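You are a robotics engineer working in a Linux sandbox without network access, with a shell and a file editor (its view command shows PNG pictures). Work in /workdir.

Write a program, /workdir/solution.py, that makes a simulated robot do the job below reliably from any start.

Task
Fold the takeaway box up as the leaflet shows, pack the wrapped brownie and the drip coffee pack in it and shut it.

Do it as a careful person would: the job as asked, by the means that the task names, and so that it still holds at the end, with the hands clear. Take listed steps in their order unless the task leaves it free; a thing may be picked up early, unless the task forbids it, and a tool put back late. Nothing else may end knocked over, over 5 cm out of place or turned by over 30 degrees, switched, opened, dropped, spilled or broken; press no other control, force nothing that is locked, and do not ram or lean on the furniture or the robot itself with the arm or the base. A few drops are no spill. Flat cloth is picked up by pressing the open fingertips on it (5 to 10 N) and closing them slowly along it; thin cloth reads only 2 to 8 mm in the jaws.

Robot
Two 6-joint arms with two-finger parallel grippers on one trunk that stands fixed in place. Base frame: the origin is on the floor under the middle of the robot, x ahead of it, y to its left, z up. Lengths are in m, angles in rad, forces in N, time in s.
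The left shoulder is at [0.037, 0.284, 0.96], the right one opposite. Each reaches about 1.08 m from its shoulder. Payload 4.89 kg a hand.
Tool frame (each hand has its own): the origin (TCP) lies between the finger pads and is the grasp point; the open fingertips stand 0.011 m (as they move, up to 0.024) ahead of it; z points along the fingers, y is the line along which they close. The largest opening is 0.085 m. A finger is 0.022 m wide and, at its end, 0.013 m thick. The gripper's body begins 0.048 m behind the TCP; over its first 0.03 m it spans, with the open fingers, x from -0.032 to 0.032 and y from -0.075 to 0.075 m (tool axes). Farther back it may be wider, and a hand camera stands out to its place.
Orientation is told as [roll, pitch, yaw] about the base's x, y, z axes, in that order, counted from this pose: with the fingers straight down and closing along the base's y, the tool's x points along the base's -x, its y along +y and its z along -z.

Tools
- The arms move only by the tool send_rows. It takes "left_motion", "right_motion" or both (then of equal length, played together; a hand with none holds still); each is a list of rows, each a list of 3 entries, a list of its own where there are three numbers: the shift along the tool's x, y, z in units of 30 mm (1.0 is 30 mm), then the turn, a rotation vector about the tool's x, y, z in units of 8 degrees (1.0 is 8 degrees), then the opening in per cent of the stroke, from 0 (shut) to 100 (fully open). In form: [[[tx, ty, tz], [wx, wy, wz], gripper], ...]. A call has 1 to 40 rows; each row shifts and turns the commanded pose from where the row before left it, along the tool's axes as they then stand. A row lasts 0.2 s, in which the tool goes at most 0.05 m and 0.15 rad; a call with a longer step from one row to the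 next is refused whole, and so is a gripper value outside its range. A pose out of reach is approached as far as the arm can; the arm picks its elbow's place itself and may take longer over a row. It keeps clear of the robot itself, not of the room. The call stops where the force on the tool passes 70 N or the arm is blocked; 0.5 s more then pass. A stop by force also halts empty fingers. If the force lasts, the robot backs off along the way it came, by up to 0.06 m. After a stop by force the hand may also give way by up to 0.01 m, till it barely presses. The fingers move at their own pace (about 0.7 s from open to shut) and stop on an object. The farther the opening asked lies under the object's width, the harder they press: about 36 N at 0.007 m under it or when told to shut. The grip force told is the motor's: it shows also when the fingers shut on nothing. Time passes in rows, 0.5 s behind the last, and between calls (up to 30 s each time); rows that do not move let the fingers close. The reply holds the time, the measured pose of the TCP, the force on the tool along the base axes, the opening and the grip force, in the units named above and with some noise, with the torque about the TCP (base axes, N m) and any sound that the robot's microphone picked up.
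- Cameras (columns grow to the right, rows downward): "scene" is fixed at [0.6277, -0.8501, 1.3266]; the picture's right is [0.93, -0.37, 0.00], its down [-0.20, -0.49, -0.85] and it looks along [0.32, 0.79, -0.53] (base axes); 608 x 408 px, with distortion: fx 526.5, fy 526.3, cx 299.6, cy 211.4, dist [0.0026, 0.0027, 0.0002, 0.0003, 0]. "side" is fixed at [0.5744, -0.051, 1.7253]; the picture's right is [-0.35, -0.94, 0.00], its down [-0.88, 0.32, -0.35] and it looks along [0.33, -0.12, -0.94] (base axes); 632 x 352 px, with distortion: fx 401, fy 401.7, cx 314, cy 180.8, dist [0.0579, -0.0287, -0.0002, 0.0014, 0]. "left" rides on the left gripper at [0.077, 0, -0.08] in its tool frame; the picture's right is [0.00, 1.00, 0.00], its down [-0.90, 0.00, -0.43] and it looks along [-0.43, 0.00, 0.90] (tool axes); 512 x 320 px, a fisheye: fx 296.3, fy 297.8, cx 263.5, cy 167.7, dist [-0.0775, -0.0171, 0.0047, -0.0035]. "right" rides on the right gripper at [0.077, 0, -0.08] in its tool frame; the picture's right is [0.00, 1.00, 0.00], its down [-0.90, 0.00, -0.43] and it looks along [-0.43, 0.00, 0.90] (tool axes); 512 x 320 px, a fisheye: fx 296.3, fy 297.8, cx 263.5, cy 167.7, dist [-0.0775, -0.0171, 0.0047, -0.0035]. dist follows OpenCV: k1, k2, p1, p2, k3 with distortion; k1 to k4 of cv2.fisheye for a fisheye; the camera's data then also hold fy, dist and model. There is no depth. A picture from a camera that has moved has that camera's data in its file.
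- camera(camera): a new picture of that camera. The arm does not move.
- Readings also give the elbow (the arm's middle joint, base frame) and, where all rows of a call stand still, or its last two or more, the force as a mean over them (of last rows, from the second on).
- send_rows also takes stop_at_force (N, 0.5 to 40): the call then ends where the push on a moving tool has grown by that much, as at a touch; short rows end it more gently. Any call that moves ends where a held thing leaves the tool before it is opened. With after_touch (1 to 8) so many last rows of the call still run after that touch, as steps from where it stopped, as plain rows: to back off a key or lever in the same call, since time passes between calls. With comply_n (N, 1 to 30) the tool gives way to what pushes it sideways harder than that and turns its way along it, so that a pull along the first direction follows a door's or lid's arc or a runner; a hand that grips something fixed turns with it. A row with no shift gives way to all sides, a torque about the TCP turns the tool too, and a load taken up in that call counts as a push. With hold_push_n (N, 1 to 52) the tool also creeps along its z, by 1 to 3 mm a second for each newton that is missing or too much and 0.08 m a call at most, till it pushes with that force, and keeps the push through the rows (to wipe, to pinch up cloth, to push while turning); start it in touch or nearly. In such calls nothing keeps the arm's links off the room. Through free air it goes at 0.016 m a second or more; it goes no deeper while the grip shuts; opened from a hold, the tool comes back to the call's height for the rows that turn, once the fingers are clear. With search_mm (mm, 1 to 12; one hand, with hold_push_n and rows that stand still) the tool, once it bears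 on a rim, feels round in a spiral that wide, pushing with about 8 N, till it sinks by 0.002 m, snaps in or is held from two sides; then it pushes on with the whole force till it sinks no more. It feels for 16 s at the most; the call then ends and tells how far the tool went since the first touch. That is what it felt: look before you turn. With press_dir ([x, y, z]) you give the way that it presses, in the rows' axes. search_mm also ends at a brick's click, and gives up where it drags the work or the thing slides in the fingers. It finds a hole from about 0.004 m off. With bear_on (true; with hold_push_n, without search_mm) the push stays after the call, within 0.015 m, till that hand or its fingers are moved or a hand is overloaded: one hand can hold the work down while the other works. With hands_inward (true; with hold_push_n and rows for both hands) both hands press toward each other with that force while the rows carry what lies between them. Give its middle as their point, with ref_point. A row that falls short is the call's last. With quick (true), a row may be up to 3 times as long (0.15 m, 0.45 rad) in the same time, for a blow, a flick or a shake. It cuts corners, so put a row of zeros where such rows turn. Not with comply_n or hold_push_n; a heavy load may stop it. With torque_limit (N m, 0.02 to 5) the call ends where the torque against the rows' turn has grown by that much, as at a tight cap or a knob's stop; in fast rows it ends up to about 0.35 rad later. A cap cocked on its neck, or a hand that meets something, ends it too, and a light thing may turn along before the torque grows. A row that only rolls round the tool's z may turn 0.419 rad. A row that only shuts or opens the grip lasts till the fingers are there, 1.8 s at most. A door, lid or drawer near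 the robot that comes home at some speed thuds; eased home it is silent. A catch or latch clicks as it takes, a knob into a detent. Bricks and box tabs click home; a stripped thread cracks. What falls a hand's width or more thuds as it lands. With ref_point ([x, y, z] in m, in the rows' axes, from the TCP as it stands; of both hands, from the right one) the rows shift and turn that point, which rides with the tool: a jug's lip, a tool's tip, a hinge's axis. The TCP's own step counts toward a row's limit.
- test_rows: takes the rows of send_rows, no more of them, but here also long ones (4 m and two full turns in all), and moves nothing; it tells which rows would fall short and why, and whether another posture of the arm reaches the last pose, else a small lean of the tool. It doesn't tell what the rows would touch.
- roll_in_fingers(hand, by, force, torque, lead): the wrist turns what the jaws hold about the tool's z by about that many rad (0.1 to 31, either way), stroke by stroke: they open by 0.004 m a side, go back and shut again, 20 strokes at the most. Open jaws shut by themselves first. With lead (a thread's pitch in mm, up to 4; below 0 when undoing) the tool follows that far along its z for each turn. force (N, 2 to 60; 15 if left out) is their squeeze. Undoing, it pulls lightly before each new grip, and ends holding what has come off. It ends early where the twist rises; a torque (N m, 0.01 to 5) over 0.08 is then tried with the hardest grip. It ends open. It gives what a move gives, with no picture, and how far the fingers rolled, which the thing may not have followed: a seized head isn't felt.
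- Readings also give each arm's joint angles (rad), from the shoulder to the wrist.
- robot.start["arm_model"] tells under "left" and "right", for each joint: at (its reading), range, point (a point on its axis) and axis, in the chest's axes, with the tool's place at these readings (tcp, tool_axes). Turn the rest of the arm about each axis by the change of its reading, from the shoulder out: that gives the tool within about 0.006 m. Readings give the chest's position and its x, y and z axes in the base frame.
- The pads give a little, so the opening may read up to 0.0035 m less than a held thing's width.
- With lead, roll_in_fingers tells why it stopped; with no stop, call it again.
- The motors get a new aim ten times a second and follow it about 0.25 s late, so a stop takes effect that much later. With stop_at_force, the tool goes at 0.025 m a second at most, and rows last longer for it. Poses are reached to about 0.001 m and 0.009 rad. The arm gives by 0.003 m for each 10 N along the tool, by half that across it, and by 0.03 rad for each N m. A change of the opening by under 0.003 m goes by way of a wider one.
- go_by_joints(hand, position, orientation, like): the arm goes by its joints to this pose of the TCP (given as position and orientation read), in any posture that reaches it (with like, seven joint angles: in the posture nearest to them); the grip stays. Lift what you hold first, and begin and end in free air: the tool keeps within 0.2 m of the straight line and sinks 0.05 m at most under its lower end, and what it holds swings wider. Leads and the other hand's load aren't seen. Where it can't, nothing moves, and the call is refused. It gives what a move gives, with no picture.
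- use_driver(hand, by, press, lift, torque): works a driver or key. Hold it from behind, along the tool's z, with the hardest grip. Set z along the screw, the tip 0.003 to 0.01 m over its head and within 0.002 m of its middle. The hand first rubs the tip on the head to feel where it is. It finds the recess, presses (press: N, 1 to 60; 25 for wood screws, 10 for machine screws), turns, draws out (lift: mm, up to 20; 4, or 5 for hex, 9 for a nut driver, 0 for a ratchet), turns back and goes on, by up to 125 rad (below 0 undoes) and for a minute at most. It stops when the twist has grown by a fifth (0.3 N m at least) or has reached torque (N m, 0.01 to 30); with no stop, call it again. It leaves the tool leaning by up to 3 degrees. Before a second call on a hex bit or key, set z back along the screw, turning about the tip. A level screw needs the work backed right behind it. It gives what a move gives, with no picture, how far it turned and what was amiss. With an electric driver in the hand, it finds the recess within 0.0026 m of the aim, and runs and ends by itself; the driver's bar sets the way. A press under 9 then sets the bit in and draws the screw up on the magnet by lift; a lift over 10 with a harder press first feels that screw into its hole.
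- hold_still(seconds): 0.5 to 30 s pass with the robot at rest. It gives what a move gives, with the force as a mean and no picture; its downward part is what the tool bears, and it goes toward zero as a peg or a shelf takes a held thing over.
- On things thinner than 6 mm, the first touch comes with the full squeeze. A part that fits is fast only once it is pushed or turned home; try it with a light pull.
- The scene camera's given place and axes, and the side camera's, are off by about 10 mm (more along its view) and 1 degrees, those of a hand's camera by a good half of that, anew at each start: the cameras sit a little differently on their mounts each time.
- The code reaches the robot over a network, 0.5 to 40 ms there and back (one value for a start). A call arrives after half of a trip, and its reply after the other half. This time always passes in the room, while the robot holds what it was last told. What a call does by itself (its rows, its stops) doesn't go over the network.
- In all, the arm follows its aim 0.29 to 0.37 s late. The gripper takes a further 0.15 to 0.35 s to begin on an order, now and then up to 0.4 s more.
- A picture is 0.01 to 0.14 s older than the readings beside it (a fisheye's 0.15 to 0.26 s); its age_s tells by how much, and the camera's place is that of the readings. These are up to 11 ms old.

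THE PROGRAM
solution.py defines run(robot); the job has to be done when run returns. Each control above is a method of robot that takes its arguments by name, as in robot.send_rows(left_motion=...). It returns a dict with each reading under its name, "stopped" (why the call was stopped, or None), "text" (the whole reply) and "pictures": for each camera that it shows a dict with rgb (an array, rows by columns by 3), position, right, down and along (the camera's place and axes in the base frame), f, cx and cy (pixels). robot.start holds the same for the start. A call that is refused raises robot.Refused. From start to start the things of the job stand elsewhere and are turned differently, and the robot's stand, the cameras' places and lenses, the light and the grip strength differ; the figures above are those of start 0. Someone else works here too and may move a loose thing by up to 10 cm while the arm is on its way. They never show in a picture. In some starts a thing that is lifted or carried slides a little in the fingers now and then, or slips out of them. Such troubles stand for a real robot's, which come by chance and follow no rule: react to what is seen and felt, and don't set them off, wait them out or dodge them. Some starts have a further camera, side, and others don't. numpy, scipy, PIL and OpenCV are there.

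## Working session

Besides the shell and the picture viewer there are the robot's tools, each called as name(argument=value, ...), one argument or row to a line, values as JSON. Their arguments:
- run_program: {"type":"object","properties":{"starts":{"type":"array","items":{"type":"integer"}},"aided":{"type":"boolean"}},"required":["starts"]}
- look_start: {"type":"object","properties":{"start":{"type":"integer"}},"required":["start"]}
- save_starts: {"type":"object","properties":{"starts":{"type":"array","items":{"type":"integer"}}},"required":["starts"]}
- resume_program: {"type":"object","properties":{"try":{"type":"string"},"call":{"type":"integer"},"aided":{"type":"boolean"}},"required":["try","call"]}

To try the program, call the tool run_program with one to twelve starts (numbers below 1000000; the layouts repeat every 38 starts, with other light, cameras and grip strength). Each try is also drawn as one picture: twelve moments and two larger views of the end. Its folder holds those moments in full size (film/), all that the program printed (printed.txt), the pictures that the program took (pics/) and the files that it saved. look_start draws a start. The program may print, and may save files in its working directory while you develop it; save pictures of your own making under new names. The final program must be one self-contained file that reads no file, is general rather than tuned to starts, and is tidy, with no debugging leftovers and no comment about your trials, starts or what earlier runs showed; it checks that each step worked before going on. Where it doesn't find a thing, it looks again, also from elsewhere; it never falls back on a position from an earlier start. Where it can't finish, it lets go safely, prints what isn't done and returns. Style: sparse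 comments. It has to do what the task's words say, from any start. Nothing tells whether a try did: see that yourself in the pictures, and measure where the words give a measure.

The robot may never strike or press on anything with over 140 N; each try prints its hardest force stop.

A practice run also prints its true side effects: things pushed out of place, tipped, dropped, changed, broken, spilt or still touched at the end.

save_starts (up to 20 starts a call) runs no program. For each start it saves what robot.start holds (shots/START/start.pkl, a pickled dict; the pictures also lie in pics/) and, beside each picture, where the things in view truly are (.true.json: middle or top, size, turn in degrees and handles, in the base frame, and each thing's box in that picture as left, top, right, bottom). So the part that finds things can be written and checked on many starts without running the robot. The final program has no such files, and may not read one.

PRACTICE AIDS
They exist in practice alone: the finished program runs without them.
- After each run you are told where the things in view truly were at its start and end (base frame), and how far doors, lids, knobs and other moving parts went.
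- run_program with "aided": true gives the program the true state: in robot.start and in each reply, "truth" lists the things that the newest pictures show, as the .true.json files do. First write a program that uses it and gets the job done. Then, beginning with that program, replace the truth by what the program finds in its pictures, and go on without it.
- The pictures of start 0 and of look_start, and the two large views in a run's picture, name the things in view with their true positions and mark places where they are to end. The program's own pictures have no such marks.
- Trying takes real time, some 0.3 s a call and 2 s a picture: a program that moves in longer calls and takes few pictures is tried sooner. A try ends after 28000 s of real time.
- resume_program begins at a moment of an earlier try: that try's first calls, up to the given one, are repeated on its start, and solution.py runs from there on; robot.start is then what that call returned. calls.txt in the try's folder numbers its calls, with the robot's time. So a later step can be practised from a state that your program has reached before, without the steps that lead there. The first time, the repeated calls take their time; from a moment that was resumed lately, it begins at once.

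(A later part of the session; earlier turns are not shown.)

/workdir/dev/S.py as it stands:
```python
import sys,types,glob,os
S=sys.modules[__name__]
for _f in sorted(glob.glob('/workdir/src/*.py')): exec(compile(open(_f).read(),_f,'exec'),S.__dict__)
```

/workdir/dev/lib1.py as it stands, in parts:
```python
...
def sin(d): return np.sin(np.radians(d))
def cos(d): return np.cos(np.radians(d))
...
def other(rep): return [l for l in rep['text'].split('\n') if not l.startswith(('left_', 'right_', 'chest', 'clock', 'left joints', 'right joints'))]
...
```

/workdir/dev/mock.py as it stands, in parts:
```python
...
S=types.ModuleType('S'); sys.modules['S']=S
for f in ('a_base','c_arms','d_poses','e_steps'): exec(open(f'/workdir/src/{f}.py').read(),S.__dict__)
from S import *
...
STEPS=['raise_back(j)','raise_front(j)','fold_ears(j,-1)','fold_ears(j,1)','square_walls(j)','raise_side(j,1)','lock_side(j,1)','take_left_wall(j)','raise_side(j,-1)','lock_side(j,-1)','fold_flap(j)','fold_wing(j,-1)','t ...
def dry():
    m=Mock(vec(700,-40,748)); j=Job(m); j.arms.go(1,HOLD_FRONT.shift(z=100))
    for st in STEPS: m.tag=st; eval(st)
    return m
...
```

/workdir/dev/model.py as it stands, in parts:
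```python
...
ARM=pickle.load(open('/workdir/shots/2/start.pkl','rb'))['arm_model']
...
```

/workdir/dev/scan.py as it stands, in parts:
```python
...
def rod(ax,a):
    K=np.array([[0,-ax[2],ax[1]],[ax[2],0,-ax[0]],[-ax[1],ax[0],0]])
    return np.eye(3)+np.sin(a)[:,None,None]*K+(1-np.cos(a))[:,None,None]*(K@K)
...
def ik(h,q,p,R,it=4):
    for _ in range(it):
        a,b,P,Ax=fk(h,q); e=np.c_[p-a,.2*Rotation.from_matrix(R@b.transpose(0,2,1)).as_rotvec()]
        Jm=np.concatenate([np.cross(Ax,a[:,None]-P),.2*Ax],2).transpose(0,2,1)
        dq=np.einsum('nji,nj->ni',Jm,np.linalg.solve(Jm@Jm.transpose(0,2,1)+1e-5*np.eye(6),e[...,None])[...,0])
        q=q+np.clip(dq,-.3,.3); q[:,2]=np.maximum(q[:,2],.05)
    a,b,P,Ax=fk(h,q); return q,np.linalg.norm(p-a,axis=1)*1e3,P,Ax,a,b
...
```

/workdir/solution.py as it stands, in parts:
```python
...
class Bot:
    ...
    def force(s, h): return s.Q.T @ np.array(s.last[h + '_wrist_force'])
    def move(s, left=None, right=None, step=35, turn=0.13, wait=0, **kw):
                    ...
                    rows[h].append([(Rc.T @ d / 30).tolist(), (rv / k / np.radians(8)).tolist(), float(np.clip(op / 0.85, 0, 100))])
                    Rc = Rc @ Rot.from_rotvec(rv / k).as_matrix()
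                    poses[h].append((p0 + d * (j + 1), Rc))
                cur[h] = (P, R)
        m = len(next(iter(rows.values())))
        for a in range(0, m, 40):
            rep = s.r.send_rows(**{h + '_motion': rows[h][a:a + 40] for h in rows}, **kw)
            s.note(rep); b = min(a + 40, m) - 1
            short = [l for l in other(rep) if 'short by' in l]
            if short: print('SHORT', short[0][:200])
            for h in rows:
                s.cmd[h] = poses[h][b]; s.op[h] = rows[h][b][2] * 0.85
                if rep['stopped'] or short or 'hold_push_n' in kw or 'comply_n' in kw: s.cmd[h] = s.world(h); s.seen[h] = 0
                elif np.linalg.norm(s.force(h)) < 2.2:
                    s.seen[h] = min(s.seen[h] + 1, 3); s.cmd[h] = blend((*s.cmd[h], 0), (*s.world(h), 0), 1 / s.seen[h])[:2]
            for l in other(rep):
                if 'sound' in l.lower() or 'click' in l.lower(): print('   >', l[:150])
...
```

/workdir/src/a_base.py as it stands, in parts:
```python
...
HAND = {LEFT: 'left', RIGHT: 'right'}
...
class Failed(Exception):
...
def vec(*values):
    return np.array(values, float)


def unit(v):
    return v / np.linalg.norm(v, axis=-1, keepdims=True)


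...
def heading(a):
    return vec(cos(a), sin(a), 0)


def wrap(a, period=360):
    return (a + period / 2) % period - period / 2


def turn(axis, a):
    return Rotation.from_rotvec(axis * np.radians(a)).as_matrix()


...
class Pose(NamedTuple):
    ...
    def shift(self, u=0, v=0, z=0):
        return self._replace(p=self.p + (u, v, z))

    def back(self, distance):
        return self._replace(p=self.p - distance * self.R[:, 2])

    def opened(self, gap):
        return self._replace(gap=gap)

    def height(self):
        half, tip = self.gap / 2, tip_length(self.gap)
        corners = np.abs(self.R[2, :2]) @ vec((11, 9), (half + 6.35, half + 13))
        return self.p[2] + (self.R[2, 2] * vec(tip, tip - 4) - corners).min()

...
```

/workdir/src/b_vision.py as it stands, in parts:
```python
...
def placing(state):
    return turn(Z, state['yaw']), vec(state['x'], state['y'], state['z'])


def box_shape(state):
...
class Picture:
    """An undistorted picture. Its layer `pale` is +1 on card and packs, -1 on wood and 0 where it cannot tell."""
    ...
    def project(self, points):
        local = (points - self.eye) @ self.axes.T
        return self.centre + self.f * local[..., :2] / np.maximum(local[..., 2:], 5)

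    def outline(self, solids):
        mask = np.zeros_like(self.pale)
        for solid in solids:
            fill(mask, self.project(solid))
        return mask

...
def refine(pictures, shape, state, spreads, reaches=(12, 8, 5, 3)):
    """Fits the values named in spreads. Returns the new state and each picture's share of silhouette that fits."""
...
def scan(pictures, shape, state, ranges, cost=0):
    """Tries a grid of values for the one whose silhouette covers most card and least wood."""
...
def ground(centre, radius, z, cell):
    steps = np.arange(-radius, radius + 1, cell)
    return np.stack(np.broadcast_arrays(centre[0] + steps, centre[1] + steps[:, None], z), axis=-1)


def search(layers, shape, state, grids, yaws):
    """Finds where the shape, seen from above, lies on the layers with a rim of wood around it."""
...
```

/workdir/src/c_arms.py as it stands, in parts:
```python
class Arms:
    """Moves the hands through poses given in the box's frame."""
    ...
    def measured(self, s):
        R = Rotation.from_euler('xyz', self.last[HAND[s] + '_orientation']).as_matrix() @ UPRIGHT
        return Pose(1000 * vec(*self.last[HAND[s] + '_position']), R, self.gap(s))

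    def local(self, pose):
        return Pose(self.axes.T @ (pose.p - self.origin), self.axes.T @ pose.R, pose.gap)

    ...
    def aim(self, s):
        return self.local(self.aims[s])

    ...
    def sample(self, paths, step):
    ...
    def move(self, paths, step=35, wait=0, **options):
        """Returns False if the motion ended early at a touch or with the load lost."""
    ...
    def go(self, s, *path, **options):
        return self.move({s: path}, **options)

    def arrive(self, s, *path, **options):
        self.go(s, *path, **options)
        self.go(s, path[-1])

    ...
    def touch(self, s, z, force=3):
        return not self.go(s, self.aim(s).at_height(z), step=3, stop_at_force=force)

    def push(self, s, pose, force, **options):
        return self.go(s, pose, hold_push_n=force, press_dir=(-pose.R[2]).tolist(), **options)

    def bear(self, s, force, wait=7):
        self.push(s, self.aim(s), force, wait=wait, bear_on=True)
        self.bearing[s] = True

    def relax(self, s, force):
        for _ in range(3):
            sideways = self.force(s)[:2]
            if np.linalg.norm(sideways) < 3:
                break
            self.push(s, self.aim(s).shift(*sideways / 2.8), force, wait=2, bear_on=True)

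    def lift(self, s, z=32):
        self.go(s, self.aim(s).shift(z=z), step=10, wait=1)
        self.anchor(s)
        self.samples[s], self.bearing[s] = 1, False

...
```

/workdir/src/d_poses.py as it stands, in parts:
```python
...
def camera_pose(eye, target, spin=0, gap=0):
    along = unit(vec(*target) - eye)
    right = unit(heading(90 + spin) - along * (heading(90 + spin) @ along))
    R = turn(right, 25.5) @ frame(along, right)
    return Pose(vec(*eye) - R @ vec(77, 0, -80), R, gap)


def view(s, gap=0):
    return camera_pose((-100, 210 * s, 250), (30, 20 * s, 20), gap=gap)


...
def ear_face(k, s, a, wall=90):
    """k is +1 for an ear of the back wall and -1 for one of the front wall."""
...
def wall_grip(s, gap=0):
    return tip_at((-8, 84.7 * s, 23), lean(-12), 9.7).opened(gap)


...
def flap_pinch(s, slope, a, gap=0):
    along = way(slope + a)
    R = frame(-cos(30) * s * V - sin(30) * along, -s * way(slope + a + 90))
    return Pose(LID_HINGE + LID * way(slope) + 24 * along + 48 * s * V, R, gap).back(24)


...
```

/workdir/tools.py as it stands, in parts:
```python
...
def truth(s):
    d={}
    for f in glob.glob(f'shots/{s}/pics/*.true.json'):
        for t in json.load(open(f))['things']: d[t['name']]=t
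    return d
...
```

```bash
cd /workdir; sed -i "s/for f in ('a_base','c_arms'/for f in ('a_base','b_vision','c_arms'/" dev/mock.py
python - <<'E'
import sys; sys.path[:0]=['/workdir','/workdir/dev']
from scan import *
def stretch(s,p,R):
    tool=R[...,2]; wrist=p-242*tool-vec(60,420*s,960)
    az=np.arctan2(wrist[...,1],wrist[...,0])+s*np.arcsin(133/np.hypot(wrist[...,0],wrist[...,1]))
    side=np.stack([-np.sin(az),np.cos(az),0*az],-1); link=np.cross(tool,side)
    span=wrist-99.7*unit(link)+133*s*side
    return np.linalg.norm(span,axis=-1),np.degrees(np.arcsin(np.linalg.norm(link,axis=-1)))
for s,h in HAND.items():
  for P in (flap_pinch(s,47,0),ear_face(1,s,-50),view(s),wall_grip(s)):
    p=P.p+(700,-40,748); q,e,Pp,*_=ik(h,np.array(M.ARM[h]['at'])[J][None],p[None]/1e3,P.R[None],60)
    print(np.round(stretch(s,p,P.R),1),round(np.sqrt(425**2+392**2+2*425*392*np.cos(q[0,2])),1),np.degrees(q[0]).round(),e.round(1))
m=dry()
# limiting rows per step and hand
G=np.array([(x,y,w) for x in (700,735) for y in (-140,-40,60) for w in (-15,0,15)],float)
Q=rod(Z,np.radians(G[:,2])); O=np.c_[G[:,:2],np.full(len(G),748)]
for st in STEPS:
  if st.startswith(('pack','free')): continue
  for s in HAND:
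    L=[P[s] for t,P,mv in m.log if t==st and s in mv]
    if not L: continue
    r=np.array([stretch(s,O+Q@P.p,Q@P.R) for P in L]); w=r[:,0].max(0)
    if w.max()>775:
      idx=sorted(set(r[:,0].argmax(0)[w>775]))
      print(st,s,'max700',w[G[:,0]==700].max().round(),'max735',w.max().round(),'sing',r[:,1].min().round(),[(i,tuple((L[i].p-242*L[i].R[:,2]).round().astype(int).tolist())) for i in map(int,idx)])
E
```

```text
[783.5  27.9] 783.2 [  3.  68.  33.  62.  28. -85.] [0.]
[645.2  37.1] 644.7 [  1.  56.  76. 128.  37.  -5.] [0.]
[560.1  58.2] 559.7 [  5.  27.  94. 122.  58. -12.] [0.]
[579.6  85.6] 579.1 [ 22.  42.  90. 143.  94.  21.] [0.]
[779.4  31.5] 779.3 [ -2.  66.  35.  56.  32. -93.] [0.]
[634.9  37.9] 634.5 [ -5.  54.  78. 120.  38. -15.] [0.]
[545.4  58.3] 544.9 [ -3.  24.  96. 118.  58. -21.] [0.]
[538.9  86.9] 538.3 [ 15.  38.  98. 148.  93.  15.] [0.]
raise_back(j) -1 max700 905.0 max735 939.0 sing 35.0 [(102, (238, -288, 328)), (153, (226, -238, 243))]
fold_ears(j,-1) -1 max700 764.0 max735 798.0 sing 37.0 [(55, (110, -382, 268))]
fold_ears(j,1) 1 max700 772.0 max735 807.0 sing nan [(71, (110, 382, 268))]
square_walls(j) 1 max700 770.0 max735 802.0 sing 51.0 [(40, (99, 237, 311))]
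fold_flap(j) -1 max700 906.0 max735 940.0 sing 16.0 [(9, (225, -322, 255))]
fold_wing(j,-1) -1 max700 888.0 max735 923.0 sing 18.0 [(7, (197, -388, 238)), (85, (191, -277, 167))]
fold_wing(j,1) 1 max700 899.0 max735 934.0 sing 16.0 [(7, (197, 388, 238)), (85, (191, 277, 167))]
swing_lid(j) 1 max700 843.0 max735 874.0 sing 58.0 [(12, (137, 235, 403)), (15, (137, 135, 403)), (18, (137, 115, 333))]
square_box(j) 1 max700 786.0 max735 815.0 sing 58.0 [(10, (81, 100, 324))]<stdin>:8: RuntimeWarning: invalid value encountered in arcsin
```

```bash
cd /workdir; git init -q 2>/dev/null; mv src/e_steps.py src/f_steps.py; sed -i "s/'e_steps'/'f_steps'/" dev/mock.py
cat >> src/c_arms.py <<'E'
def strain(s, points, tool):
    """Grows from 0 as a pose, given in the base frame, nears the stretched elbow or the straight wrist."""
    wrist = points - 242 * tool - SHOULDER * (1, s, 1)
    bearing = np.arctan2(wrist[..., 1], wrist[..., 0]) + s * np.arcsin(133 / np.linalg.norm(wrist[..., :2], axis=-1))
    side = np.stack([-np.sin(bearing), np.cos(bearing), 0 * bearing], axis=-1)
    link = np.cross(tool, side)
    span = np.linalg.norm(wrist - 99.7 * unit(link) + 133 * s * side, axis=-1)
    return np.maximum((span - 770) / 20, 0) ** 2 + np.maximum((0.4 - np.linalg.norm(link, axis=-1)) / 0.1, 0) ** 2


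E
sed -i 's/^UPRIGHT = .*/&\nSHOULDER = np.array([60.0, 420.0, 960.0])/' src/a_base.py
cat > src/e_job.py <<'E'
CREASES = [key for key in PANELS if key != 'floor']
EDGE_MARGIN, FREE_DEPTH = 25, 385


def table_edge(pictures, box):
    """A frame on the table's near edge, in front of the box, with its x pointing into the table."""
    grid = ground((box['x'], box['y']), 450, box['z'], 5)
    votes = vec(*[sample(picture.pale, picture.project(grid)) for picture in pictures])
    wood = cv2.morphologyEx(np.uint8((votes.min(0) < -0.5) & (votes.max(0) < 0.5)), cv2.MORPH_OPEN, np.ones((3, 3)))
    _, labels, stats, _ = cv2.connectedComponentsWithStats(wood)
    points = grid[labels == 1 + stats[1:, cv2.CC_STAT_AREA].argmax()] - placing(box)[1]
    gap, yaw = min((-(points @ heading(yaw)).min(), yaw) for yaw in range(-70, 71))
    return dict(zip('xyz', placing(box)[1] - gap * heading(yaw)), yaw=yaw)


class Job:
    """Keeps what is known of the box, the packs and the table, and the cameras' corrections."""

    def __init__(self, robot):
        self.robot, self.arms = robot, Arms(robot)
        self.mounts, self.items, self.box, self.table = {}, {}, {}, {}

    def picture(self, camera, reply=None):
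        data = (reply or self.robot.camera(camera=camera))['pictures'][camera]
        return Picture(camera, data, self.mounts, {s: self.arms.measured(s) for s in HAND})

    def settle(self, box):
        self.box = box
        self.arms.axes, self.arms.origin = placing(box)

    def find_blank(self, pictures, centre, heights):
        grids = [ground(centre, 560, z, 8) for z in heights]
        return search([(picture, picture.pale) for picture in pictures], box_shape, dict.fromkeys(CREASES, 0), grids, range(0, 360, 10))

    def stereo(self, eye, target, spin=0):
        self.arms.move({s: [camera_pose(vec(*eye) * (1, s, 1), vec(*target) * (1, s, 1), spin, 85)] for s in HAND}, wait=2)
        return [self.picture(camera) for camera in HAND.values()]

    def survey(self):
        """Finds the blank and the table's edge, and calibrates the hands' cameras on the blank."""
        arms, start = self.arms, self.robot.start
        pictures = [self.picture(camera, start) for camera in start['pictures']]
        for attempt in range(4):
            score, box = self.find_blank(pictures, (750, 0), range(600, 901, 20))
            if score > 0.6:
                middle = placing(box)[1] + 68 * heading(box['yaw'])
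                arms.axes, arms.origin = np.eye(3), middle
                pictures = self.stereo((-190, 200, 350), (-20, 90, 0))
                self.table = table_edge(pictures, box)
                arms.axes = placing(self.table)[0]
                for spin in (55, -55):
                    pictures += self.stereo((-60, 150, 240), (-20, 50, 0), spin)
                pictures += self.stereo((-170, 210, 250), (-40, 20, 0))
                box = self.find_blank(pictures, middle, box['z'] + np.arange(-30, 31, 10))[1]
                lenses = {(camera, i): spread for camera in HAND.values() for i, spread in enumerate((5, 5, 5, 0.6, 0.6, 0.6, 0.5))}
                box, shares = refine(pictures, box_shape, box, {'x': 20, 'y': 20, 'z': 20, 'yaw': 8} | lenses, (25, 16, 10, 6, 4, 3))
                if min(shares) > 0.55:
                    self.mounts = {key: box.pop(key) for key in lenses}
                    self.table = table_edge(pictures, box)
                    self.settle(box | {'yaw': wrap(box['yaw'])})
                    for name in SIZES:
                        self.spot(name, pictures, middle, 560)
                    return
            arms.axes, arms.origin = np.eye(3), vec(750, 150 * (attempt - 1), 800)
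            pictures = self.stereo((-200, 200, 350), (0, 90, 0)) + [self.picture('scene')]
        raise Failed('the blank was not found')

    def fit_box(self, pictures, box, doubtful):
        for key in doubtful:
            box = scan(pictures, box_shape, box, {key: [box[key], *range(-60 if key == 'lid' else 0, 125, 6)]}, 4)
        spreads = {'x': 6, 'y': 6, 'yaw': 3} | {key: 8 for key in CREASES if box[key]}
        box, shares = refine(pictures, box_shape, box, spreads)
        return min(shares), box

    def refind_box(self, pictures, box):
        for step, count in ((15, 8), (5, 2)):
            box = scan(pictures, box_shape, box, {key: box[key] + step * np.arange(-count, count + 1) for key in 'xy'})
            box = scan(pictures, box_shape, box, {'yaw': box['yaw'] + step / 3 * np.arange(-count, count + 1)})
        return box

    def look(self, s, expected=None):
        """Measures the box's place and creases with a free hand; expected holds the creases just worked on."""
        expected, pictures = expected or {}, []
        for eye in ((-100, 210, 250), (-150, 230, 330), (-20, 270, 300)):
            self.arms.go(s, view(s, eye), wait=2)
            pictures.append(self.picture(HAND[s]))
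            guess = self.box | expected
            share, box = self.fit_box(pictures, guess, expected)
            if share < 0.55:
                share, box = max((share, box), self.fit_box(pictures, self.refind_box(pictures, guess), expected), key=lambda fit: fit[0])
            if share > 0.45:
                self.settle(box)
                for name in self.items:
                    self.spot(name, pictures, placing(self.items[name])[1], 170)
                return box
        raise Failed('the box was not recognised')

    def spot(self, name, pictures, centre, radius):
        """Looks for a pack on the board and notes its place if it is seen."""
        layers = []
        for picture in pictures:
            green = np.clip((picture.green / picture.red - 1) / 0.05, -1, 1) * (1 if name == 'coffee' else -1)
            layers.append((picture, np.minimum(picture.pale, green) * picture.known * (1 - picture.outline(box_shape(self.box)))))
        z = self.box['z']
        score, item = search(layers, item_shape, {'size': SIZES[name]}, [ground(centre, radius, z + 11, 4)], range(0, 180, 10))
        if score < 0.45:
            return False
        item, shares = refine(pictures, item_shape, item | {'z': z}, {'x': 10, 'y': 10, 'yaw': 10}, (10, 6, 4, 3))
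        if max(shares) > 0.45:
            self.items[name] = item
        return max(shares) > 0.45

    def hold(self, s, pose, force, *via):
        """Presses the box down with one hand, at 9 mm under the pose, and checks that with the other."""
        arms = self.arms
        for _ in range(4):
            arms.arrive(s, *via, pose.shift(z=8), pose)
            landed = arms.touch(s, pose.height() - 16) and abs(arms.pose(s).height() - pose.height() + 9) < 4
            if landed:
                arms.bear(s, force)
                arms.relax(s, force)
                self.look(-s)
                if np.linalg.norm((arms.pose(s).p - pose.p)[:2]) < 4:
                    return
            arms.lift(s, 70)
            self.look(-s)
            via = [pose.shift(z=70)]
        raise Failed('the box could not be held down')

    def best_place(self, needs):
        """The place for the box, near its present one, from which the hands reach the poses needed."""
        axes, origin = placing(self.table)
        now = vec(self.box['x'], self.box['y'], self.box['yaw'])
        places = vec(now, *[(*(origin + axes @ (depth, across, 0))[:2], self.table['yaw'] + yaw) for depth, across, yaw
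                            in product(range(70, 160, 6), range(-75, 76, 15), range(-45, 46, 5))])
        turns = Rotation.from_rotvec(np.outer(places[:, 2], Z), degrees=True).as_matrix()
        centres = places * (1, 1, 0) + self.box['z'] * Z

        def depth(point):
            return (centres + turns @ point - origin) @ axes[:, 0]

        cost = np.max([strain(s, centres + turns @ pose.p, turns @ pose.R[:, 2]) + np.maximum(depth(pose.back(242).p) - FREE_DEPTH, 0)
                       for s, pose in needs], axis=0)
        cost += np.maximum(EDGE_MARGIN - np.min([depth(corner) for corner in PANELS['floor'][2]], axis=0), 0)
        change = np.linalg.norm((places - now) / (150, 100, 40), axis=1)
        cost += change + 0.3 * (change > 0)
        return dict(zip(('x', 'y', 'yaw'), places[cost.argmin()]))

    def slide(self, s, goal, force):
        """Drags the box along the board with the hand that holds it."""
        arms, box = self.arms, self.box
        grip, path = arms.aim(s), []
        change = {key: goal[key] - box[key] for key in goal}
        count = int(np.ceil(np.linalg.norm(vec(*change.values()) / (6, 6, 3))))
        for share in np.linspace(0, 1, count + 1)[1:]:
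            axes, origin = placing(box | {key: box[key] + share * change[key] for key in goal})
            path.append(arms.local(Pose(origin + axes @ grip.p, axes @ grip.R, grip.gap)))
        arms.push(s, path, min(force, 20), wait=2, bear_on=True)
        self.settle(box | goal)
        arms.bear(s, force, 4)
        arms.relax(s, force)

    def station(self, s, force, needs):
        goal = self.best_place(needs)
        if any(goal[key] != self.box[key] for key in goal):
            self.slide(s, goal, force)
            self.look(-s)

    def pinch(self, s, low, high, what):
        if not low < self.arms.grip(s, 0) < high:
            raise Failed(what + ' was missed')


E
python - <<'E'
p='src/c_arms.py'; t=open(p).read()
t=t.replace("""    def push(self, s, pose, force, **options):
        return self.go(s, pose, hold_push_n=force, press_dir=(-pose.R[2]).tolist(), **options)""","""    def push(self, s, path, force, **options):
        return self.go(s, *path, hold_push_n=force, press_dir=(-path[0].R[2]).tolist(), **options)""")
t=t.replace("self.push(s, self.aim(s), force","self.push(s, [self.aim(s)], force").replace("self.push(s, self.aim(s).shift(*sideways / 2.8), force","self.push(s, [self.aim(s).shift(*sideways / 2.8)], force")
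open(p,'w').write(t)
p='src/d_poses.py'; t=open(p).read()
t=t.replace("""def view(s, gap=0):
    return camera_pose((-100, 210 * s, 250), (30, 20 * s, 20), gap=gap)""","""def view(s, eye=(-100, 210, 250)):
    return camera_pose(vec(*eye) * (1, s, 1), (30, 20 * s, 20), gap=85)""")
open(p,'w').write(t)
E
grep -n "def slide" -A22 dev/lib1.py dev/job.py | head -60; grep -n "def locate" -A28 dev/lib1.py; grep -n "SHORT" -A6 dev/lib1.py | head -30; head -5 runs/063_start2/calls.txt | cut -c1-200
```

```text
45:    def locate(s):
46-        t = s.truth['takeaway box']; s.O = A(t['centre'][0] * 1e3, t['centre'][1] * 1e3, s.O[2]); s.Q = rz(t['yaw'] + 90)
47-    def world(s, h): return np.array(s.last[h + '_position']) * 1e3, Rot.from_euler('xyz', s.last[h + '_orientation']).as_matrix() @ R0
48-    def pose(s, h):
49-        p, R = s.world(h); return s.Q.T @ (p - s.O), s.Q.T @ R, s.op[h]
50-    def aim(s, h):
51-        p, R = s.cmd[h]; return s.Q.T @ (p - s.O), s.Q.T @ R, s.op[h]
52-    def force(s, h): return s.Q.T @ np.array(s.last[h + '_wrist_force'])
53-    def move(s, left=None, right=None, step=35, turn=0.13, wait=0, **kw):
54-        paths = {h: p for h, p in ((L, left), (Rt, right)) if p is not None}
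55-        n = max(len(p) for p in paths.values()); s.goal = {**getattr(s, 'goal', {}), **{h: p[-1] for h, p in paths.items()}}
56-        rows = {h: [] for h in paths}; poses = {h: [] for h in paths}
57-        cur = dict(s.cmd); index = []
58-        for i in range(n + wait):
59-            goal = {}; k = 1
60-            for h, p in paths.items():
61-                P, R, op = p[min(i, len(p) - 1)]
62-                P, R = s.O + s.Q @ P, s.Q @ R
63-                rv = Rot.from_matrix(cur[h][1].T @ R).as_rotvec()
64-                goal[h] = (P, R, rv, op)
65-                k = max(k, int(np.ceil(np.linalg.norm(P - cur[h][0]) / step - 1e-6)), int(np.ceil(np.linalg.norm(rv) / turn - 1e-6)))
66-            index += [i] * k
67-            for h, (P, R, rv, op) in goal.items():
68-                p0, Rc = cur[h]; d = (P - p0) / k
69-                for j in range(k):
70-                    rows[h].append([(Rc.T @ d / 30).tolist(), (rv / k / np.radians(8)).tolist(), float(np.clip(op / 0.85, 0, 100))])
71-                    Rc = Rc @ Rot.from_rotvec(rv / k).as_matrix()
72-                    poses[h].append((p0 + d * (j + 1), Rc))
73-                cur[h] = (P, R)
27:SHORT = {'front wall': 'F', 'back wall': 'B', 'lid': 'lid', 'tuck flap': 'flap'}
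28-for _s, _n in (('left', 'L'), ('right', 'R')):
29:    SHORT.update({f'{_s} front ear': 'eF' + _n, f'{_s} back ear': 'eB' + _n, f'{_s} outer wall': 'o' + _n, f'{_s} wall top': 't' + _n, f'{_s} inner wall': 'i' + _n, f'{_s} lid wing': 'w' + _n})
30-
31-class Bot:
32-    """Poses are (TCP in mm, rotation, opening in mm) in the box's frame."""
33-    def __init__(s, robot):
34-        s.carrying = False; s.seen = {L: 0, Rt: 0}; s.r = robot; s.last = robot.start; s.truth = {}; s.note(s.last)
35-        s.O = A(750, -40, 748); s.Q = np.eye(3)
--
44:            n = t['name'].replace('takeaway box ', ''); n = SHORT.get(n, n); s.truth[n] = t; s.fresh.add(n)
45-    def locate(s):
46-        t = s.truth['takeaway box']; s.O = A(t['centre'][0] * 1e3, t['centre'][1] * 1e3, s.O[2]); s.Q = rz(t['yaw'] + 90)
47-    def world(s, h): return np.array(s.last[h + '_position']) * 1e3, Rot.from_euler('xyz', s.last[h + '_orientation']).as_matrix() @ R0
48-    def pose(s, h):
49-        p, R = s.world(h); return s.Q.T @ (p - s.O), s.Q.T @ R, s.op[h]
50-    def aim(s, h):
--
79:            if short: print('SHORT', short[0][:200])
80-            for h in rows:
81-                s.cmd[h] = poses[h][b]; s.op[h] = rows[h][b][2] * 0.85
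82-                if rep['stopped'] or short or 'hold_push_n' in kw or 'comply_n' in kw: s.cmd[h] = s.world(h); s.seen[h] = 0
83-                elif np.linalg.norm(s.force(h)) < 2.2:
84-                    s.seen[h] = min(s.seen[h] + 1, 3); s.cmd[h] = blend((*s.cmd[h], 0), (*s.world(h), 0), 1 / s.seen[h])[:2]
85-            for l in other(rep):
1 3.3 s send_rows
2 4.3 s send_rows
3 5.1 s send_rows
4 6.8 s send_rows
5 9.1 s send_rows
```

```bash
cd /workdir; cat > dev/wrap.py <<'E'


# ---- development wrapper ----
import pickle, time, traceback
NAMES = {'front wall': 'front', 'back wall': 'back', 'lid': 'lid', 'tuck flap': 'flap'}
for _s, _n in HAND.items():
    NAMES.update({f'{_n} front ear': ('ear', -1, _s), f'{_n} back ear': ('ear', 1, _s), f'{_n} outer wall': ('outer', _s), f'{_n} wall top': ('top', _s), f'{_n} inner wall': ('inner', _s), f'{_n} lid wing': ('wing', _s)})


def short(k):
    return k if isinstance(k, str) else (k[0][0] + ('F' if k[1] < 0 else 'B') * (len(k) == 3) + 'RL'[k[-1] > 0])


class Spy:
    def __init__(self, robot, calls):
        self.r, self.start, self.calls, self.truth, self.fresh, self.last, self.log = robot, robot.start, calls, {}, {}, robot.start, open('log.txt', 'w')
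        self.job, self.shots = None, []
        self.note(robot.start)

    def note(self, rep):
        self.fresh = {}
        for t in rep.get('truth') or []:
            n = t['name'].replace('takeaway box ', '')
            self.fresh[NAMES.get(n, n)] = t
        self.truth.update(self.fresh)

    def __getattr__(self, name):
        def call(**kw):
            rep = getattr(self.r, name)(**kw)
            self.calls += 1
            self.note(rep)
            if name == 'camera':
                self.shots.append((self.calls, kw['camera'], rep['pictures'][kw['camera']], {s: tuple(self.job.arms.measured(s)) for s in HAND}))
                return rep
            self.last = rep
            a = self.job.arms; keep = a.last; a.last = rep
            ex = [l for l in rep['text'].split('\n') if 'heard' in l or 'short by' in l]
            import sys
            f = sys._getframe(1); where = []
            while f:
                if f.f_code.co_name not in ('move', 'go', 'arrive', 'call', 'run', '<module>', '<lambda>') and f.f_globals is globals(): where.append(f'{f.f_code.co_name}:{f.f_lineno}')
                f = f.f_back
            self.log.write(f"{self.calls} t={rep['clock']:.0f} {'<'.join(where[:3])} " + ' '.join(
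                f"{HAND[s][0]}{'*' * (HAND[s] + '_motion' in kw)} p={np.round(a.pose(s).p).astype(int).tolist()} h={a.pose(s).height():.1f} g={a.gap(s):.1f} F={np.round(a.force(s)).astype(int).tolist()}".replace(', ', ',') for s in HAND)
                + ' ' + ','.join(f"{short(k)}={t['now']:.0f}" for k, t in self.fresh.items() if abs(t.get('now', 0)) > 1) + f" {rep['stopped'] or ''} {' '.join(ex)[:150]}\n")
            self.log.flush()
            a.last = keep
            return rep
        return call


def box_error(spy, box):
    t = spy.truth.get('takeaway box')
    if not t:
        return None
    d = turn(Z, box['yaw']).T @ (placing(box)[1] - 1000 * vec(*t['centre']) + 1.5 * Z)
    return vec(d[0], d[1], box['z'] - 748, wrap(box['yaw'] - t['yaw'] - 90))


def report(job, tag):
    spy, box = job.robot, job.box
    e = box_error(spy, box)
    its = ' '.join(f"{n[:3]}{np.round([i['x'] - 1e3 * t['centre'][0], i['y'] - 1e3 * t['centre'][1], wrap(i['yaw'] - t['yaw'], 180)]).astype(int).tolist()}" for n, i in job.items.items() for k, t in spy.fresh.items() if isinstance(k, str) and n in k)
    print(f"#{spy.calls} t={spy.last['clock']:.0f} {tag} at {box['x']:.0f},{box['y']:.0f},{box['yaw']:.0f} err", None if e is None else np.round(e, 1).tolist(), its,
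          ' '.join(f"{short(k)}={box[k]:.0f}/{'%.0f' % spy.fresh[k]['now'] if k in spy.fresh else '?'}" for k in CREASES if box[k] or k in spy.fresh and abs(spy.fresh[k]['now']) > 4).replace(', ', ','))


class DevJob(Job):
    def fit_box(self, pictures, box, doubtful):
        r = super().fit_box(pictures, box, doubtful)
        spy = self.robot
        shots = [(n, c, {k: v for k, v in d.items() if k != 'rgb'}, h) for n, c, d, h in spy.shots[-len(pictures):]]
        pickle.dump(dict(shots=shots, mounts=self.mounts, guess=box, doubtful=doubtful, fit=r, truth=spy.truth, fresh=list(spy.fresh), table=self.table, items=self.items), open(f'look_{spy.calls:04d}.pkl', 'wb'))
        self.share = r[0]
        return r

    def look(self, s, *a, **k):
        r = super().look(s, *a, **k)
        report(self, f'look {self.share:.2f}')
        return r

    def survey(self):
        try:
            super().survey()
        finally:
            pickle.dump(dict(shots=[(n, c, {k: v for k, v in d.items() if k != 'rgb'}, h) for n, c, d, h in self.robot.shots], truth=self.robot.truth), open('survey.pkl', 'wb'))
        report(self, 'survey')
        print('table', {k: round(float(v)) for k, v in self.table.items()}, 'mounts', np.round(list(self.mounts.values()), 1).tolist(), list(self.items))


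def plain(x):
    if isinstance(x, dict):
        return {k: plain(v) for k, v in x.items()}
    return round(float(x), 3) if isinstance(x, (float, np.floating, np.integer)) else x


def run(robot):
    spy = Spy(robot, RESUME['calls'] if RESUME else 0)
    job = spy.job = DevJob(spy)
    t0 = time.time()
    if RESUME:
        job.__dict__.update(RESUME['job'])
        job.settle(job.box)
        job.arms.bearing = RESUME['bearing']
        for s in HAND:
            job.arms.aims[s] = job.arms.aims[s].opened(RESUME['gaps'][s])
    try:
        for i in range(RESUME['step'] if RESUME else 0, min(LAST + 1, len(STEPS))):
            what, step, *args = STEPS[i]
            state = dict(calls=spy.calls, step=i, job={k: plain(v) for k, v in job.__dict__.items() if k not in ('robot', 'arms', 'share')}, bearing=job.arms.bearing, gaps={s: float(job.arms.aims[s].gap) for s in HAND})
            open(f'state_{i:02d}.txt', 'w').write(repr(state))
            print(f'== {i} {what} (call {spy.calls})')
            step(job, *args)
        state = dict(calls=spy.calls, step=i + 1, job={k: plain(v) for k, v in job.__dict__.items() if k not in ('robot', 'arms', 'share')}, bearing=job.arms.bearing, gaps={s: float(job.arms.aims[s].gap) for s in HAND})
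        open(f'state_{i + 1:02d}.txt', 'w').write(repr(state))
    except Exception:
        print('FAILED at call', spy.calls, ' | '.join(l.strip() for l in traceback.format_exc().split('\n') if 'line' in l or l[:1].isalpha()).replace('File "solution.py", ', '')[-600:])
        spy.camera(camera='scene')
    print('real', round(time.time() - t0), 'sim', spy.last['clock'])
E
cat > mk.sh <<'E'
#!/bin/bash
# mk.sh LAST [run step]
cd /workdir
(cat src/*.py dev/wrap.py; echo; echo "LAST = ${1:-99}"; if [ -n "$2" ]; then echo "RESUME = $(cat runs/$2_*/state_$(printf %02d $3).txt)"; else echo "RESUME = None"; fi) > solution.py
python3 -m py_compile solution.py
[ -n "$2" ] && echo $(basename runs/$2_*) $(cut -c1-20 runs/$2_*/state_$(printf %02d $3).txt)
exit 0
E
cat > src/g_run.py <<'E'
STEPS = (('find the blank', lambda job: job.survey()),)
E
./mk.sh
```

```text
(no output)
```

run_program(
  starts=[0,1,8,16],
  aided=true,
)

```text
start 0: the program ran to its end; ended at 11 s after 8 calls; force stops 0; side effects: none; picture: runs/064_start0/film.png
truly, at the start (base frame, m): takeaway box middle [0.798, -0.142, 0.749], turned -90.0 degrees; wrapped brownie middle [0.897, 0.13, 0.756], turned -33.0 degrees; takeaway box inside top [0.802, -0.142, 0.751], turned -90.0 degrees; drip coffee pack middle [0.986, -0.415, 0.756], turned 157.0 degrees; takeaway box right front ear middle [0.727, -0.246, 0.749], turned to -0.0 degrees (shut 90.0, open 0.0); takeaway box front wall middle [0.726, -0.142, 0.749], turned to 0.0 degrees (shut 90.0, open 0.0); takeaway box right inner wall middle [0.799, -0.323, 0.749], turned to -0.0 degrees (shut 90.0, open 0.0); takeaway box right wall top middle [0.799, -0.292, 0.749], turned to -0.0 degrees (shut 90.0, open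 0.0); takeaway box right outer wall middle [0.799, -0.259, 0.749], turned to 0.0 degrees (shut 90.0, open 0.0); takeaway box left inner wall middle [0.798, 0.04, 0.749], turned to -0.0 degrees (shut 90.0, open 0.0); takeaway box right back ear middle [0.87, -0.245, 0.749], turned to 0.0 degrees (shut 90.0, open 0.0); takeaway box left wall top middle [0.798, 0.008, 0.749], turned to -0.0 degrees (shut 90.0, open 0.0); takeaway box left front ear middle [0.727, -0.038, 0.749], turned to -0.0 degrees (shut 90.0, open 0.0); takeaway box left outer wall middle [0.798, -0.024, 0.749], turned to 0.0 degrees (shut 90.0, open 0.0); takeaway box back wall middle [0.872, -0.142, 0.749], turned to -0.0 degrees (shut 90.0, open 0.0)
truly, at the end (base frame, m): takeaway box middle [0.798, -0.142, 0.749], turned -90.0 degrees; wrapped brownie middle [0.897, 0.13, 0.756], turned -33.0 degrees; takeaway box inside top [0.802, -0.142, 0.751], turned -90.0 degrees; drip coffee pack middle [0.986, -0.415, 0.756], turned 157.0 degrees; takeaway box left back ear middle [0.869, -0.038, 0.749], turned to 0.0 degrees (shut 90.0, open 0.0); takeaway box left outer wall middle [0.798, -0.024, 0.749], turned to 0.0 degrees (shut 90.0, open 0.0); takeaway box left wall top middle [0.798, 0.008, 0.749], turned to -0.0 degrees (shut 90.0, open 0.0); takeaway box right back ear middle [0.87, -0.245, 0.749], turned to 0.0 degrees (shut 90.0, open 0.0); takeaway box left inner wall middle [0.798, 0.04, 0.749], turned to -0.0 degrees (shut 90.0, open 0.0); takeaway box right outer wall middle [0.799, -0.259, 0.749], turned to 0.0 degrees (shut 90.0, open 0.0); takeaway box right wall top middle [0.799, -0.292, 0.749], turned to -0.0 degrees (shut 90.0, open 0.0); takeaway box left lid wing middle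 [0.942, -0.044, 0.749], turned to 0.0 degrees (shut 90.0, open 0.0); takeaway box back wall middle [0.872, -0.142, 0.749], turned to -0.0 degrees (shut 90.0, open 0.0); takeaway box right lid wing middle [0.942, -0.239, 0.749], turned to 0.0 degrees (shut 90.0, open 0.0); takeaway box right inner wall middle [0.799, -0.323, 0.749], turned to -0.0 degrees (shut 90.0, open 0.0); box board middle [0.883, -0.141, 0.744], turned -90.0 degrees
truly, parts that move: takeaway box right front ear turns from 90 (shut) to 0 (open) degrees: -0 at the start, -0 to -0 on the way, -0 at the end; takeaway box front wall turns from 90 (shut) to 0 (open) degrees: 0 at the start, 0 to 0 on the way, 0 at the end; takeaway box right inner wall turns from 90 (shut) to 0 (open) degrees: -0 at the start, -0 to -0 on the way, -0 at the end; takeaway box right wall top turns from 90 (shut) to 0 (open) degrees: -0 at the start, -0 to -0 on the way, -0 at the end; takeaway box right outer wall turns from 90 (shut) to 0 (open) degrees: 0 at the start, 0 to 0 on the way, 0 at the end; takeaway box left inner wall turns from 90 (shut) to 0 (open) degrees: -0 at the start, -0 to -0 on the way, -0 at the end; takeaway box right back ear turns from 90 (shut) to 0 (open) degrees: 0 at the start, 0 to 0 on the way, 0 at the end; takeaway box left wall top turns from 90 (shut) to 0 (open) degrees: -0 at the start, -0 to -0 on the way, -0 at the end
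== 0 find the blank (call 0)
FAILED at call 7 Traceback (most recent call last): | line 1200, in run | line 1087, in <lambda> | line 1171, in survey | line 644, in survey | line 628, in stereo | line 386, in move
real 26 sim 10.7

start 1: the program ran to its end; ended at 6 s after 2 calls; force stops 0; side effects: none; picture: runs/064_start1/film.png
truly, at the start (base frame, m): takeaway box middle [0.629, -0.205, 0.749], turned -45.0 degrees; wrapped brownie middle [0.475, 0.031, 0.756], turned 77.0 degrees; takeaway box inside top [0.632, -0.202, 0.751], turned -45.0 degrees; drip coffee pack middle [0.917, -0.178, 0.756], turned -150.0 degrees; takeaway box right front ear middle [0.652, -0.329, 0.749], turned to -0.0 degrees (shut 90.0, open 0.0); takeaway box left inner wall middle [0.501, -0.077, 0.749], turned to -0.0 degrees (shut 90.0, open 0.0); takeaway box front wall middle [0.578, -0.257, 0.749], turned to 0.0 degrees (shut 90.0, open 0.0); takeaway box right outer wall middle [0.712, -0.288, 0.749], turned to 0.0 degrees (shut 90.0, open 0.0); takeaway box right wall top middle [0.735, -0.311, 0.749], turned to -0.0 degrees (shut 90.0, open 0.0); takeaway box right inner wall middle [0.757, -0.333, 0.749], turned to -0.0 degrees (shut 90.0, open 0.0); takeaway box left wall top middle [0.523, -0.099, 0.749], turned to -0.0 degrees (shut 90.0, open 0.0); takeaway box left outer wall middle [0.546, -0.122, 0.749], turned to 0.0 degrees (shut 90.0, open 0.0); takeaway box right back ear middle [0.753, -0.228, 0.749], turned to 0.0 degrees (shut 90.0, open 0.0); takeaway box left back ear middle [0.606, -0.081, 0.749], turned to 0.0 degrees (shut 90.0, open 0.0); takeaway box left front ear middle [0.505, -0.182, 0.749], turned to -0.0 degrees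 (shut 90.0, open 0.0); takeaway box back wall middle [0.681, -0.153, 0.749], turned to -0.0 degrees (shut 90.0, open 0.0)
truly, at the end (base frame, m): takeaway box middle [0.629, -0.205, 0.749], turned -45.0 degrees; wrapped brownie middle [0.475, 0.031, 0.756], turned 77.0 degrees; takeaway box inside top [0.632, -0.202, 0.751], turned -45.0 degrees; drip coffee pack middle [0.917, -0.178, 0.756], turned -150.0 degrees; takeaway box right front ear middle [0.652, -0.329, 0.749], turned to -0.0 degrees (shut 90.0, open 0.0); takeaway box left inner wall middle [0.501, -0.077, 0.749], turned to -0.0 degrees (shut 90.0, open 0.0); takeaway box front wall middle [0.578, -0.257, 0.749], turned to 0.0 degrees (shut 90.0, open 0.0); takeaway box left wall top middle [0.523, -0.099, 0.749], turned to -0.0 degrees (shut 90.0, open 0.0); takeaway box right outer wall middle [0.712, -0.288, 0.749], turned to 0.0 degrees (shut 90.0, open 0.0); takeaway box right wall top middle [0.735, -0.311, 0.749], turned to -0.0 degrees (shut 90.0, open 0.0); takeaway box right inner wall middle [0.757, -0.333, 0.749], turned to -0.0 degrees (shut 90.0, open 0.0); takeaway box left outer wall middle [0.546, -0.122, 0.749], turned to 0.0 degrees (shut 90.0, open 0.0); takeaway box left back ear middle [0.606, -0.081, 0.749], turned to 0.0 degrees (shut 90.0, open 0.0); takeaway box left front ear middle [0.505, -0.182, 0.749], turned to -0.0 degrees (shut 90.0, open 0.0); takeaway box right back ear middle [0.753, -0.228, 0.749], turned to 0.0 degrees (shut 90.0, open 0.0); takeaway box left lid wing middle [0.662, -0.034, 0.749], turned to 0.0 degrees (shut 90.0, open 0.0)
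truly, parts that move: takeaway box right front ear turns from 90 (shut) to 0 (open) degrees: -0 at the start, -0 to -0 on the way, -0 at the end; takeaway box left inner wall turns from 90 (shut) to 0 (open) degrees: -0 at the start, -0 to -0 on the way, -0 at the end; takeaway box front wall turns from 90 (shut) to 0 (open) degrees: 0 at the start, 0 to 0 on the way, 0 at the end; takeaway box right outer wall turns from 90 (shut) to 0 (open) degrees: 0 at the start, 0 to 0 on the way, 0 at the end; takeaway box right wall top turns from 90 (shut) to 0 (open) degrees: -0 at the start, -0 to -0 on the way, -0 at the end; takeaway box right inner wall turns from 90 (shut) to 0 (open) degrees: -0 at the start, -0 to -0 on the way, -0 at the end; takeaway box left wall top turns from 90 (shut) to 0 (open) degrees: -0 at the start, -0 to -0 on the way, -0 at the end; takeaway box left outer wall turns from 90 (shut) to 0 (open) degrees: 0 at the start, 0 to 0 on the way, 0 at the end
== 0 find the blank (call 0)
FAILED at call 1 Traceback (most recent call last): | line 1200, in run | line 1087, in <lambda> | line 1171, in survey | line 640, in survey | line 628, in stereo | line 384, in move
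real 13 sim 5.9

start 8: the program ran to its end; ended at 17 s after 12 calls; force stops 0; side effects: none; picture: runs/064_start8/film.png
truly, at the start (base frame, m): takeaway box middle [0.832, 0.004, 0.749], turned 139.0 degrees; wrapped brownie middle [0.89, 0.211, 0.756], turned -96.0 degrees; takeaway box inside top [0.83, 0.001, 0.751], turned 139.0 degrees; drip coffee pack middle [0.869, -0.306, 0.756], turned -152.0 degrees; takeaway box right inner wall middle [0.695, 0.122, 0.749], turned to -0.0 degrees (shut 90.0, open 0.0); takeaway box right wall top middle [0.718, 0.102, 0.749], turned to -0.0 degrees (shut 90.0, open 0.0); takeaway box right outer wall middle [0.743, 0.081, 0.749], turned to 0.0 degrees (shut 90.0, open 0.0); takeaway box tuck flap middle [0.694, -0.157, 0.749], turned to -0.0 degrees (shut 90.0, open 0.0); takeaway box right front ear middle [0.8, 0.126, 0.749], turned to -0.0 degrees (shut 90.0, open 0.0); takeaway box right back ear middle [0.707, 0.018, 0.749], turned to 0.0 degrees (shut 90.0, open 0.0); takeaway box left lid wing middle [0.812, -0.169, 0.749], turned to 0.0 degrees (shut 90.0, open 0.0); takeaway box lid middle [0.738, -0.106, 0.749], turned to -0.0 degrees (shut 90.0, open 0.0); takeaway box right lid wing middle [0.664, -0.041, 0.749], turned to 0.0 degrees (shut 90.0, open 0.0); takeaway box left back ear middle [0.864, -0.118, 0.749], turned to 0.0 degrees (shut 90.0, open 0.0); takeaway box back wall middle [0.784, -0.052, 0.749], turned to -0.0 degrees (shut 90.0, open 0.0); takeaway box front wall middle [0.879, 0.059, 0.749], turned to 0.0 degrees (shut 90.0, open 0.0)
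truly, at the end (base frame, m): takeaway box middle [0.832, 0.004, 0.749], turned 139.0 degrees; wrapped brownie middle [0.89, 0.211, 0.756], turned -96.0 degrees; takeaway box inside top [0.83, 0.001, 0.751], turned 139.0 degrees; drip coffee pack middle [0.869, -0.306, 0.756], turned -152.0 degrees; takeaway box right inner wall middle [0.695, 0.122, 0.749], turned to -0.0 degrees (shut 90.0, open 0.0); takeaway box right wall top middle [0.718, 0.102, 0.749], turned to -0.0 degrees (shut 90.0, open 0.0); takeaway box tuck flap middle [0.694, -0.157, 0.749], turned to -0.0 degrees (shut 90.0, open 0.0); takeaway box right outer wall middle [0.743, 0.081, 0.749], turned to 0.0 degrees (shut 90.0, open 0.0); takeaway box right back ear middle [0.707, 0.018, 0.749], turned to 0.0 degrees (shut 90.0, open 0.0); takeaway box lid middle [0.738, -0.106, 0.749], turned to -0.0 degrees (shut 90.0, open 0.0); takeaway box right front ear middle [0.8, 0.126, 0.749], turned to -0.0 degrees (shut 90.0, open 0.0); takeaway box left lid wing middle [0.812, -0.169, 0.749], turned to 0.0 degrees (shut 90.0, open 0.0); takeaway box right lid wing middle [0.664, -0.041, 0.749], turned to 0.0 degrees (shut 90.0, open 0.0); takeaway box back wall middle [0.784, -0.052, 0.749], turned to -0.0 degrees (shut 90.0, open 0.0); takeaway box left back ear middle [0.864, -0.118, 0.749], turned to 0.0 degrees (shut 90.0, open 0.0); takeaway box front wall middle [0.879, 0.059, 0.749], turned to 0.0 degrees (shut 90.0, open 0.0)
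truly, parts that move: takeaway box right inner wall turns from 90 (shut) to 0 (open) degrees: -0 at the start, -0 to -0 on the way, -0 at the end; takeaway box right wall top turns from 90 (shut) to 0 (open) degrees: -0 at the start, -0 to -0 on the way, -0 at the end; takeaway box right outer wall turns from 90 (shut) to 0 (open) degrees: 0 at the start, 0 to 0 on the way, 0 at the end; takeaway box tuck flap turns from 90 (shut) to 0 (open) degrees: -0 at the start, -0 to -0 on the way, -0 at the end; takeaway box right front ear turns from 90 (shut) to 0 (open) degrees: -0 at the start, -0 to -0 on the way, -0 at the end; takeaway box right back ear turns from 90 (shut) to 0 (open) degrees: 0 at the start, 0 to 0 on the way, 0 at the end; takeaway box left lid wing turns from 90 (shut) to 0 (open) degrees: 0 at the start, 0 to 0 on the way, 0 at the end; takeaway box lid turns from 90 (shut) to 0 (open) degrees: -0 at the start, -0 to -0 on the way, -0 at the end
== 0 find the blank (call 0)
#12 t=17 survey at 833,4,-131 err [-0.4, 1.1, 1.1, 0.0] cof[-3, 4, 0] bro[3, 7, -1] 
table {'x': 613, 'y': 4, 'z': 749, 'yaw': 0} mounts [-8.8, 3.2, 0.6, -0.3, -0.0, -0.1, 0.2, 6.2, 0.4, 4.1, 0.1, 0.4, -0.2, -0.1] ['coffee', 'brownie']
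real 51 sim 16.9

start 16: the program ran to its end; ended at 17 s after 12 calls; force stops 0; side effects: none; picture: runs/064_start16/film.png
truly, at the start (base frame, m): takeaway box middle [0.8, 0.01, 0.749], turned -90.0 degrees; wrapped brownie middle [1.013, 0.208, 0.756], turned -128.0 degrees; takeaway box inside top [0.804, 0.01, 0.751], turned -90.0 degrees; drip coffee pack middle [0.921, -0.247, 0.756], turned 37.0 degrees; takeaway box left inner wall middle [0.8, 0.191, 0.749], turned to -0.0 degrees (shut 90.0, open 0.0); takeaway box left wall top middle [0.8, 0.16, 0.749], turned to -0.0 degrees (shut 90.0, open 0.0); takeaway box left front ear middle [0.729, 0.114, 0.749], turned to -0.0 degrees (shut 90.0, open 0.0); takeaway box left outer wall middle [0.8, 0.128, 0.749], turned to 0.0 degrees (shut 90.0, open 0.0); takeaway box left back ear middle [0.871, 0.114, 0.749], turned to 0.0 degrees (shut 90.0, open 0.0); takeaway box right front ear middle [0.729, -0.094, 0.749], turned to -0.0 degrees (shut 90.0, open 0.0); takeaway box front wall middle [0.727, 0.01, 0.749], turned to 0.0 degrees (shut 90.0, open 0.0); takeaway box left lid wing middle [0.944, 0.108, 0.749], turned to 0.0 degrees (shut 90.0, open 0.0); takeaway box right inner wall middle [0.8, -0.171, 0.749], turned to -0.0 degrees (shut 90.0, open 0.0); takeaway box right wall top middle [0.8, -0.14, 0.749], turned to -0.0 degrees (shut 90.0, open 0.0); takeaway box right outer wall middle [0.8, -0.108, 0.749], turned to 0.0 degrees (shut 90.0, open 0.0); takeaway box back wall middle [0.873, 0.01, 0.749], turned to -0.0 degrees (shut 90.0, open 0.0)
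truly, at the end (base frame, m): takeaway box middle [0.8, 0.01, 0.749], turned -90.0 degrees; wrapped brownie middle [1.013, 0.208, 0.756], turned -128.0 degrees; takeaway box inside top [0.804, 0.01, 0.751], turned -90.0 degrees; drip coffee pack middle [0.921, -0.247, 0.756], turned 37.0 degrees; takeaway box left wall top middle [0.8, 0.16, 0.749], turned to -0.0 degrees (shut 90.0, open 0.0); takeaway box left inner wall middle [0.8, 0.191, 0.749], turned to -0.0 degrees (shut 90.0, open 0.0); takeaway box right wall top middle [0.8, -0.14, 0.749], turned to -0.0 degrees (shut 90.0, open 0.0); takeaway box left outer wall middle [0.8, 0.128, 0.749], turned to 0.0 degrees (shut 90.0, open 0.0); takeaway box right outer wall middle [0.8, -0.108, 0.749], turned to 0.0 degrees (shut 90.0, open 0.0); takeaway box right inner wall middle [0.8, -0.171, 0.749], turned to -0.0 degrees (shut 90.0, open 0.0); takeaway box right front ear middle [0.729, -0.094, 0.749], turned to -0.0 degrees (shut 90.0, open 0.0); takeaway box left front ear middle [0.729, 0.114, 0.749], turned to -0.0 degrees (shut 90.0, open 0.0); takeaway box right back ear middle [0.871, -0.094, 0.749], turned to 0.0 degrees (shut 90.0, open 0.0); takeaway box left back ear middle [0.871, 0.114, 0.749], turned to 0.0 degrees (shut 90.0, open 0.0); takeaway box front wall middle [0.727, 0.01, 0.749], turned to 0.0 degrees (shut 90.0, open 0.0); takeaway box right lid wing middle [0.944, -0.088, 0.749], turned to 0.0 degrees (shut 90.0, open 0.0)
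truly, parts that move: takeaway box left inner wall turns from 90 (shut) to 0 (open) degrees: -0 at the start, -0 to -0 on the way, -0 at the end; takeaway box left wall top turns from 90 (shut) to 0 (open) degrees: -0 at the start, -0 to -0 on the way, -0 at the end; takeaway box left front ear turns from 90 (shut) to 0 (open) degrees: -0 at the start, -0 to -0 on the way, -0 at the end; takeaway box left outer wall turns from 90 (shut) to 0 (open) degrees: 0 at the start, 0 to 0 on the way, 0 at the end; takeaway box left back ear turns from 90 (shut) to 0 (open) degrees: 0 at the start, 0 to 0 on the way, 0 at the end; takeaway box right front ear turns from 90 (shut) to 0 (open) degrees: -0 at the start, -0 to -0 on the way, -0 at the end; takeaway box front wall turns from 90 (shut) to 0 (open) degrees: 0 at the start, 0 to 0 on the way, 0 at the end; takeaway box left lid wing turns from 90 (shut) to 0 (open) degrees: 0 at the start, 0 to 0 on the way, 0 at the end
== 0 find the blank (call 0)
#12 t=17 survey at 800,10,-0 err [0.3, 0.3, 1.8, -0.0] cof[1, 0, 3] bro[6, 6, 0] 
table {'x': 660, 'y': 10, 'z': 750, 'yaw': 0} mounts [5.0, 3.5, 1.7, 0.7, -0.2, -0.6, -0.0, 4.1, 8.6, 1.6, -0.0, 0.4, 0.1, 0.2] ['coffee', 'brownie']
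real 52 sim 16.9
```

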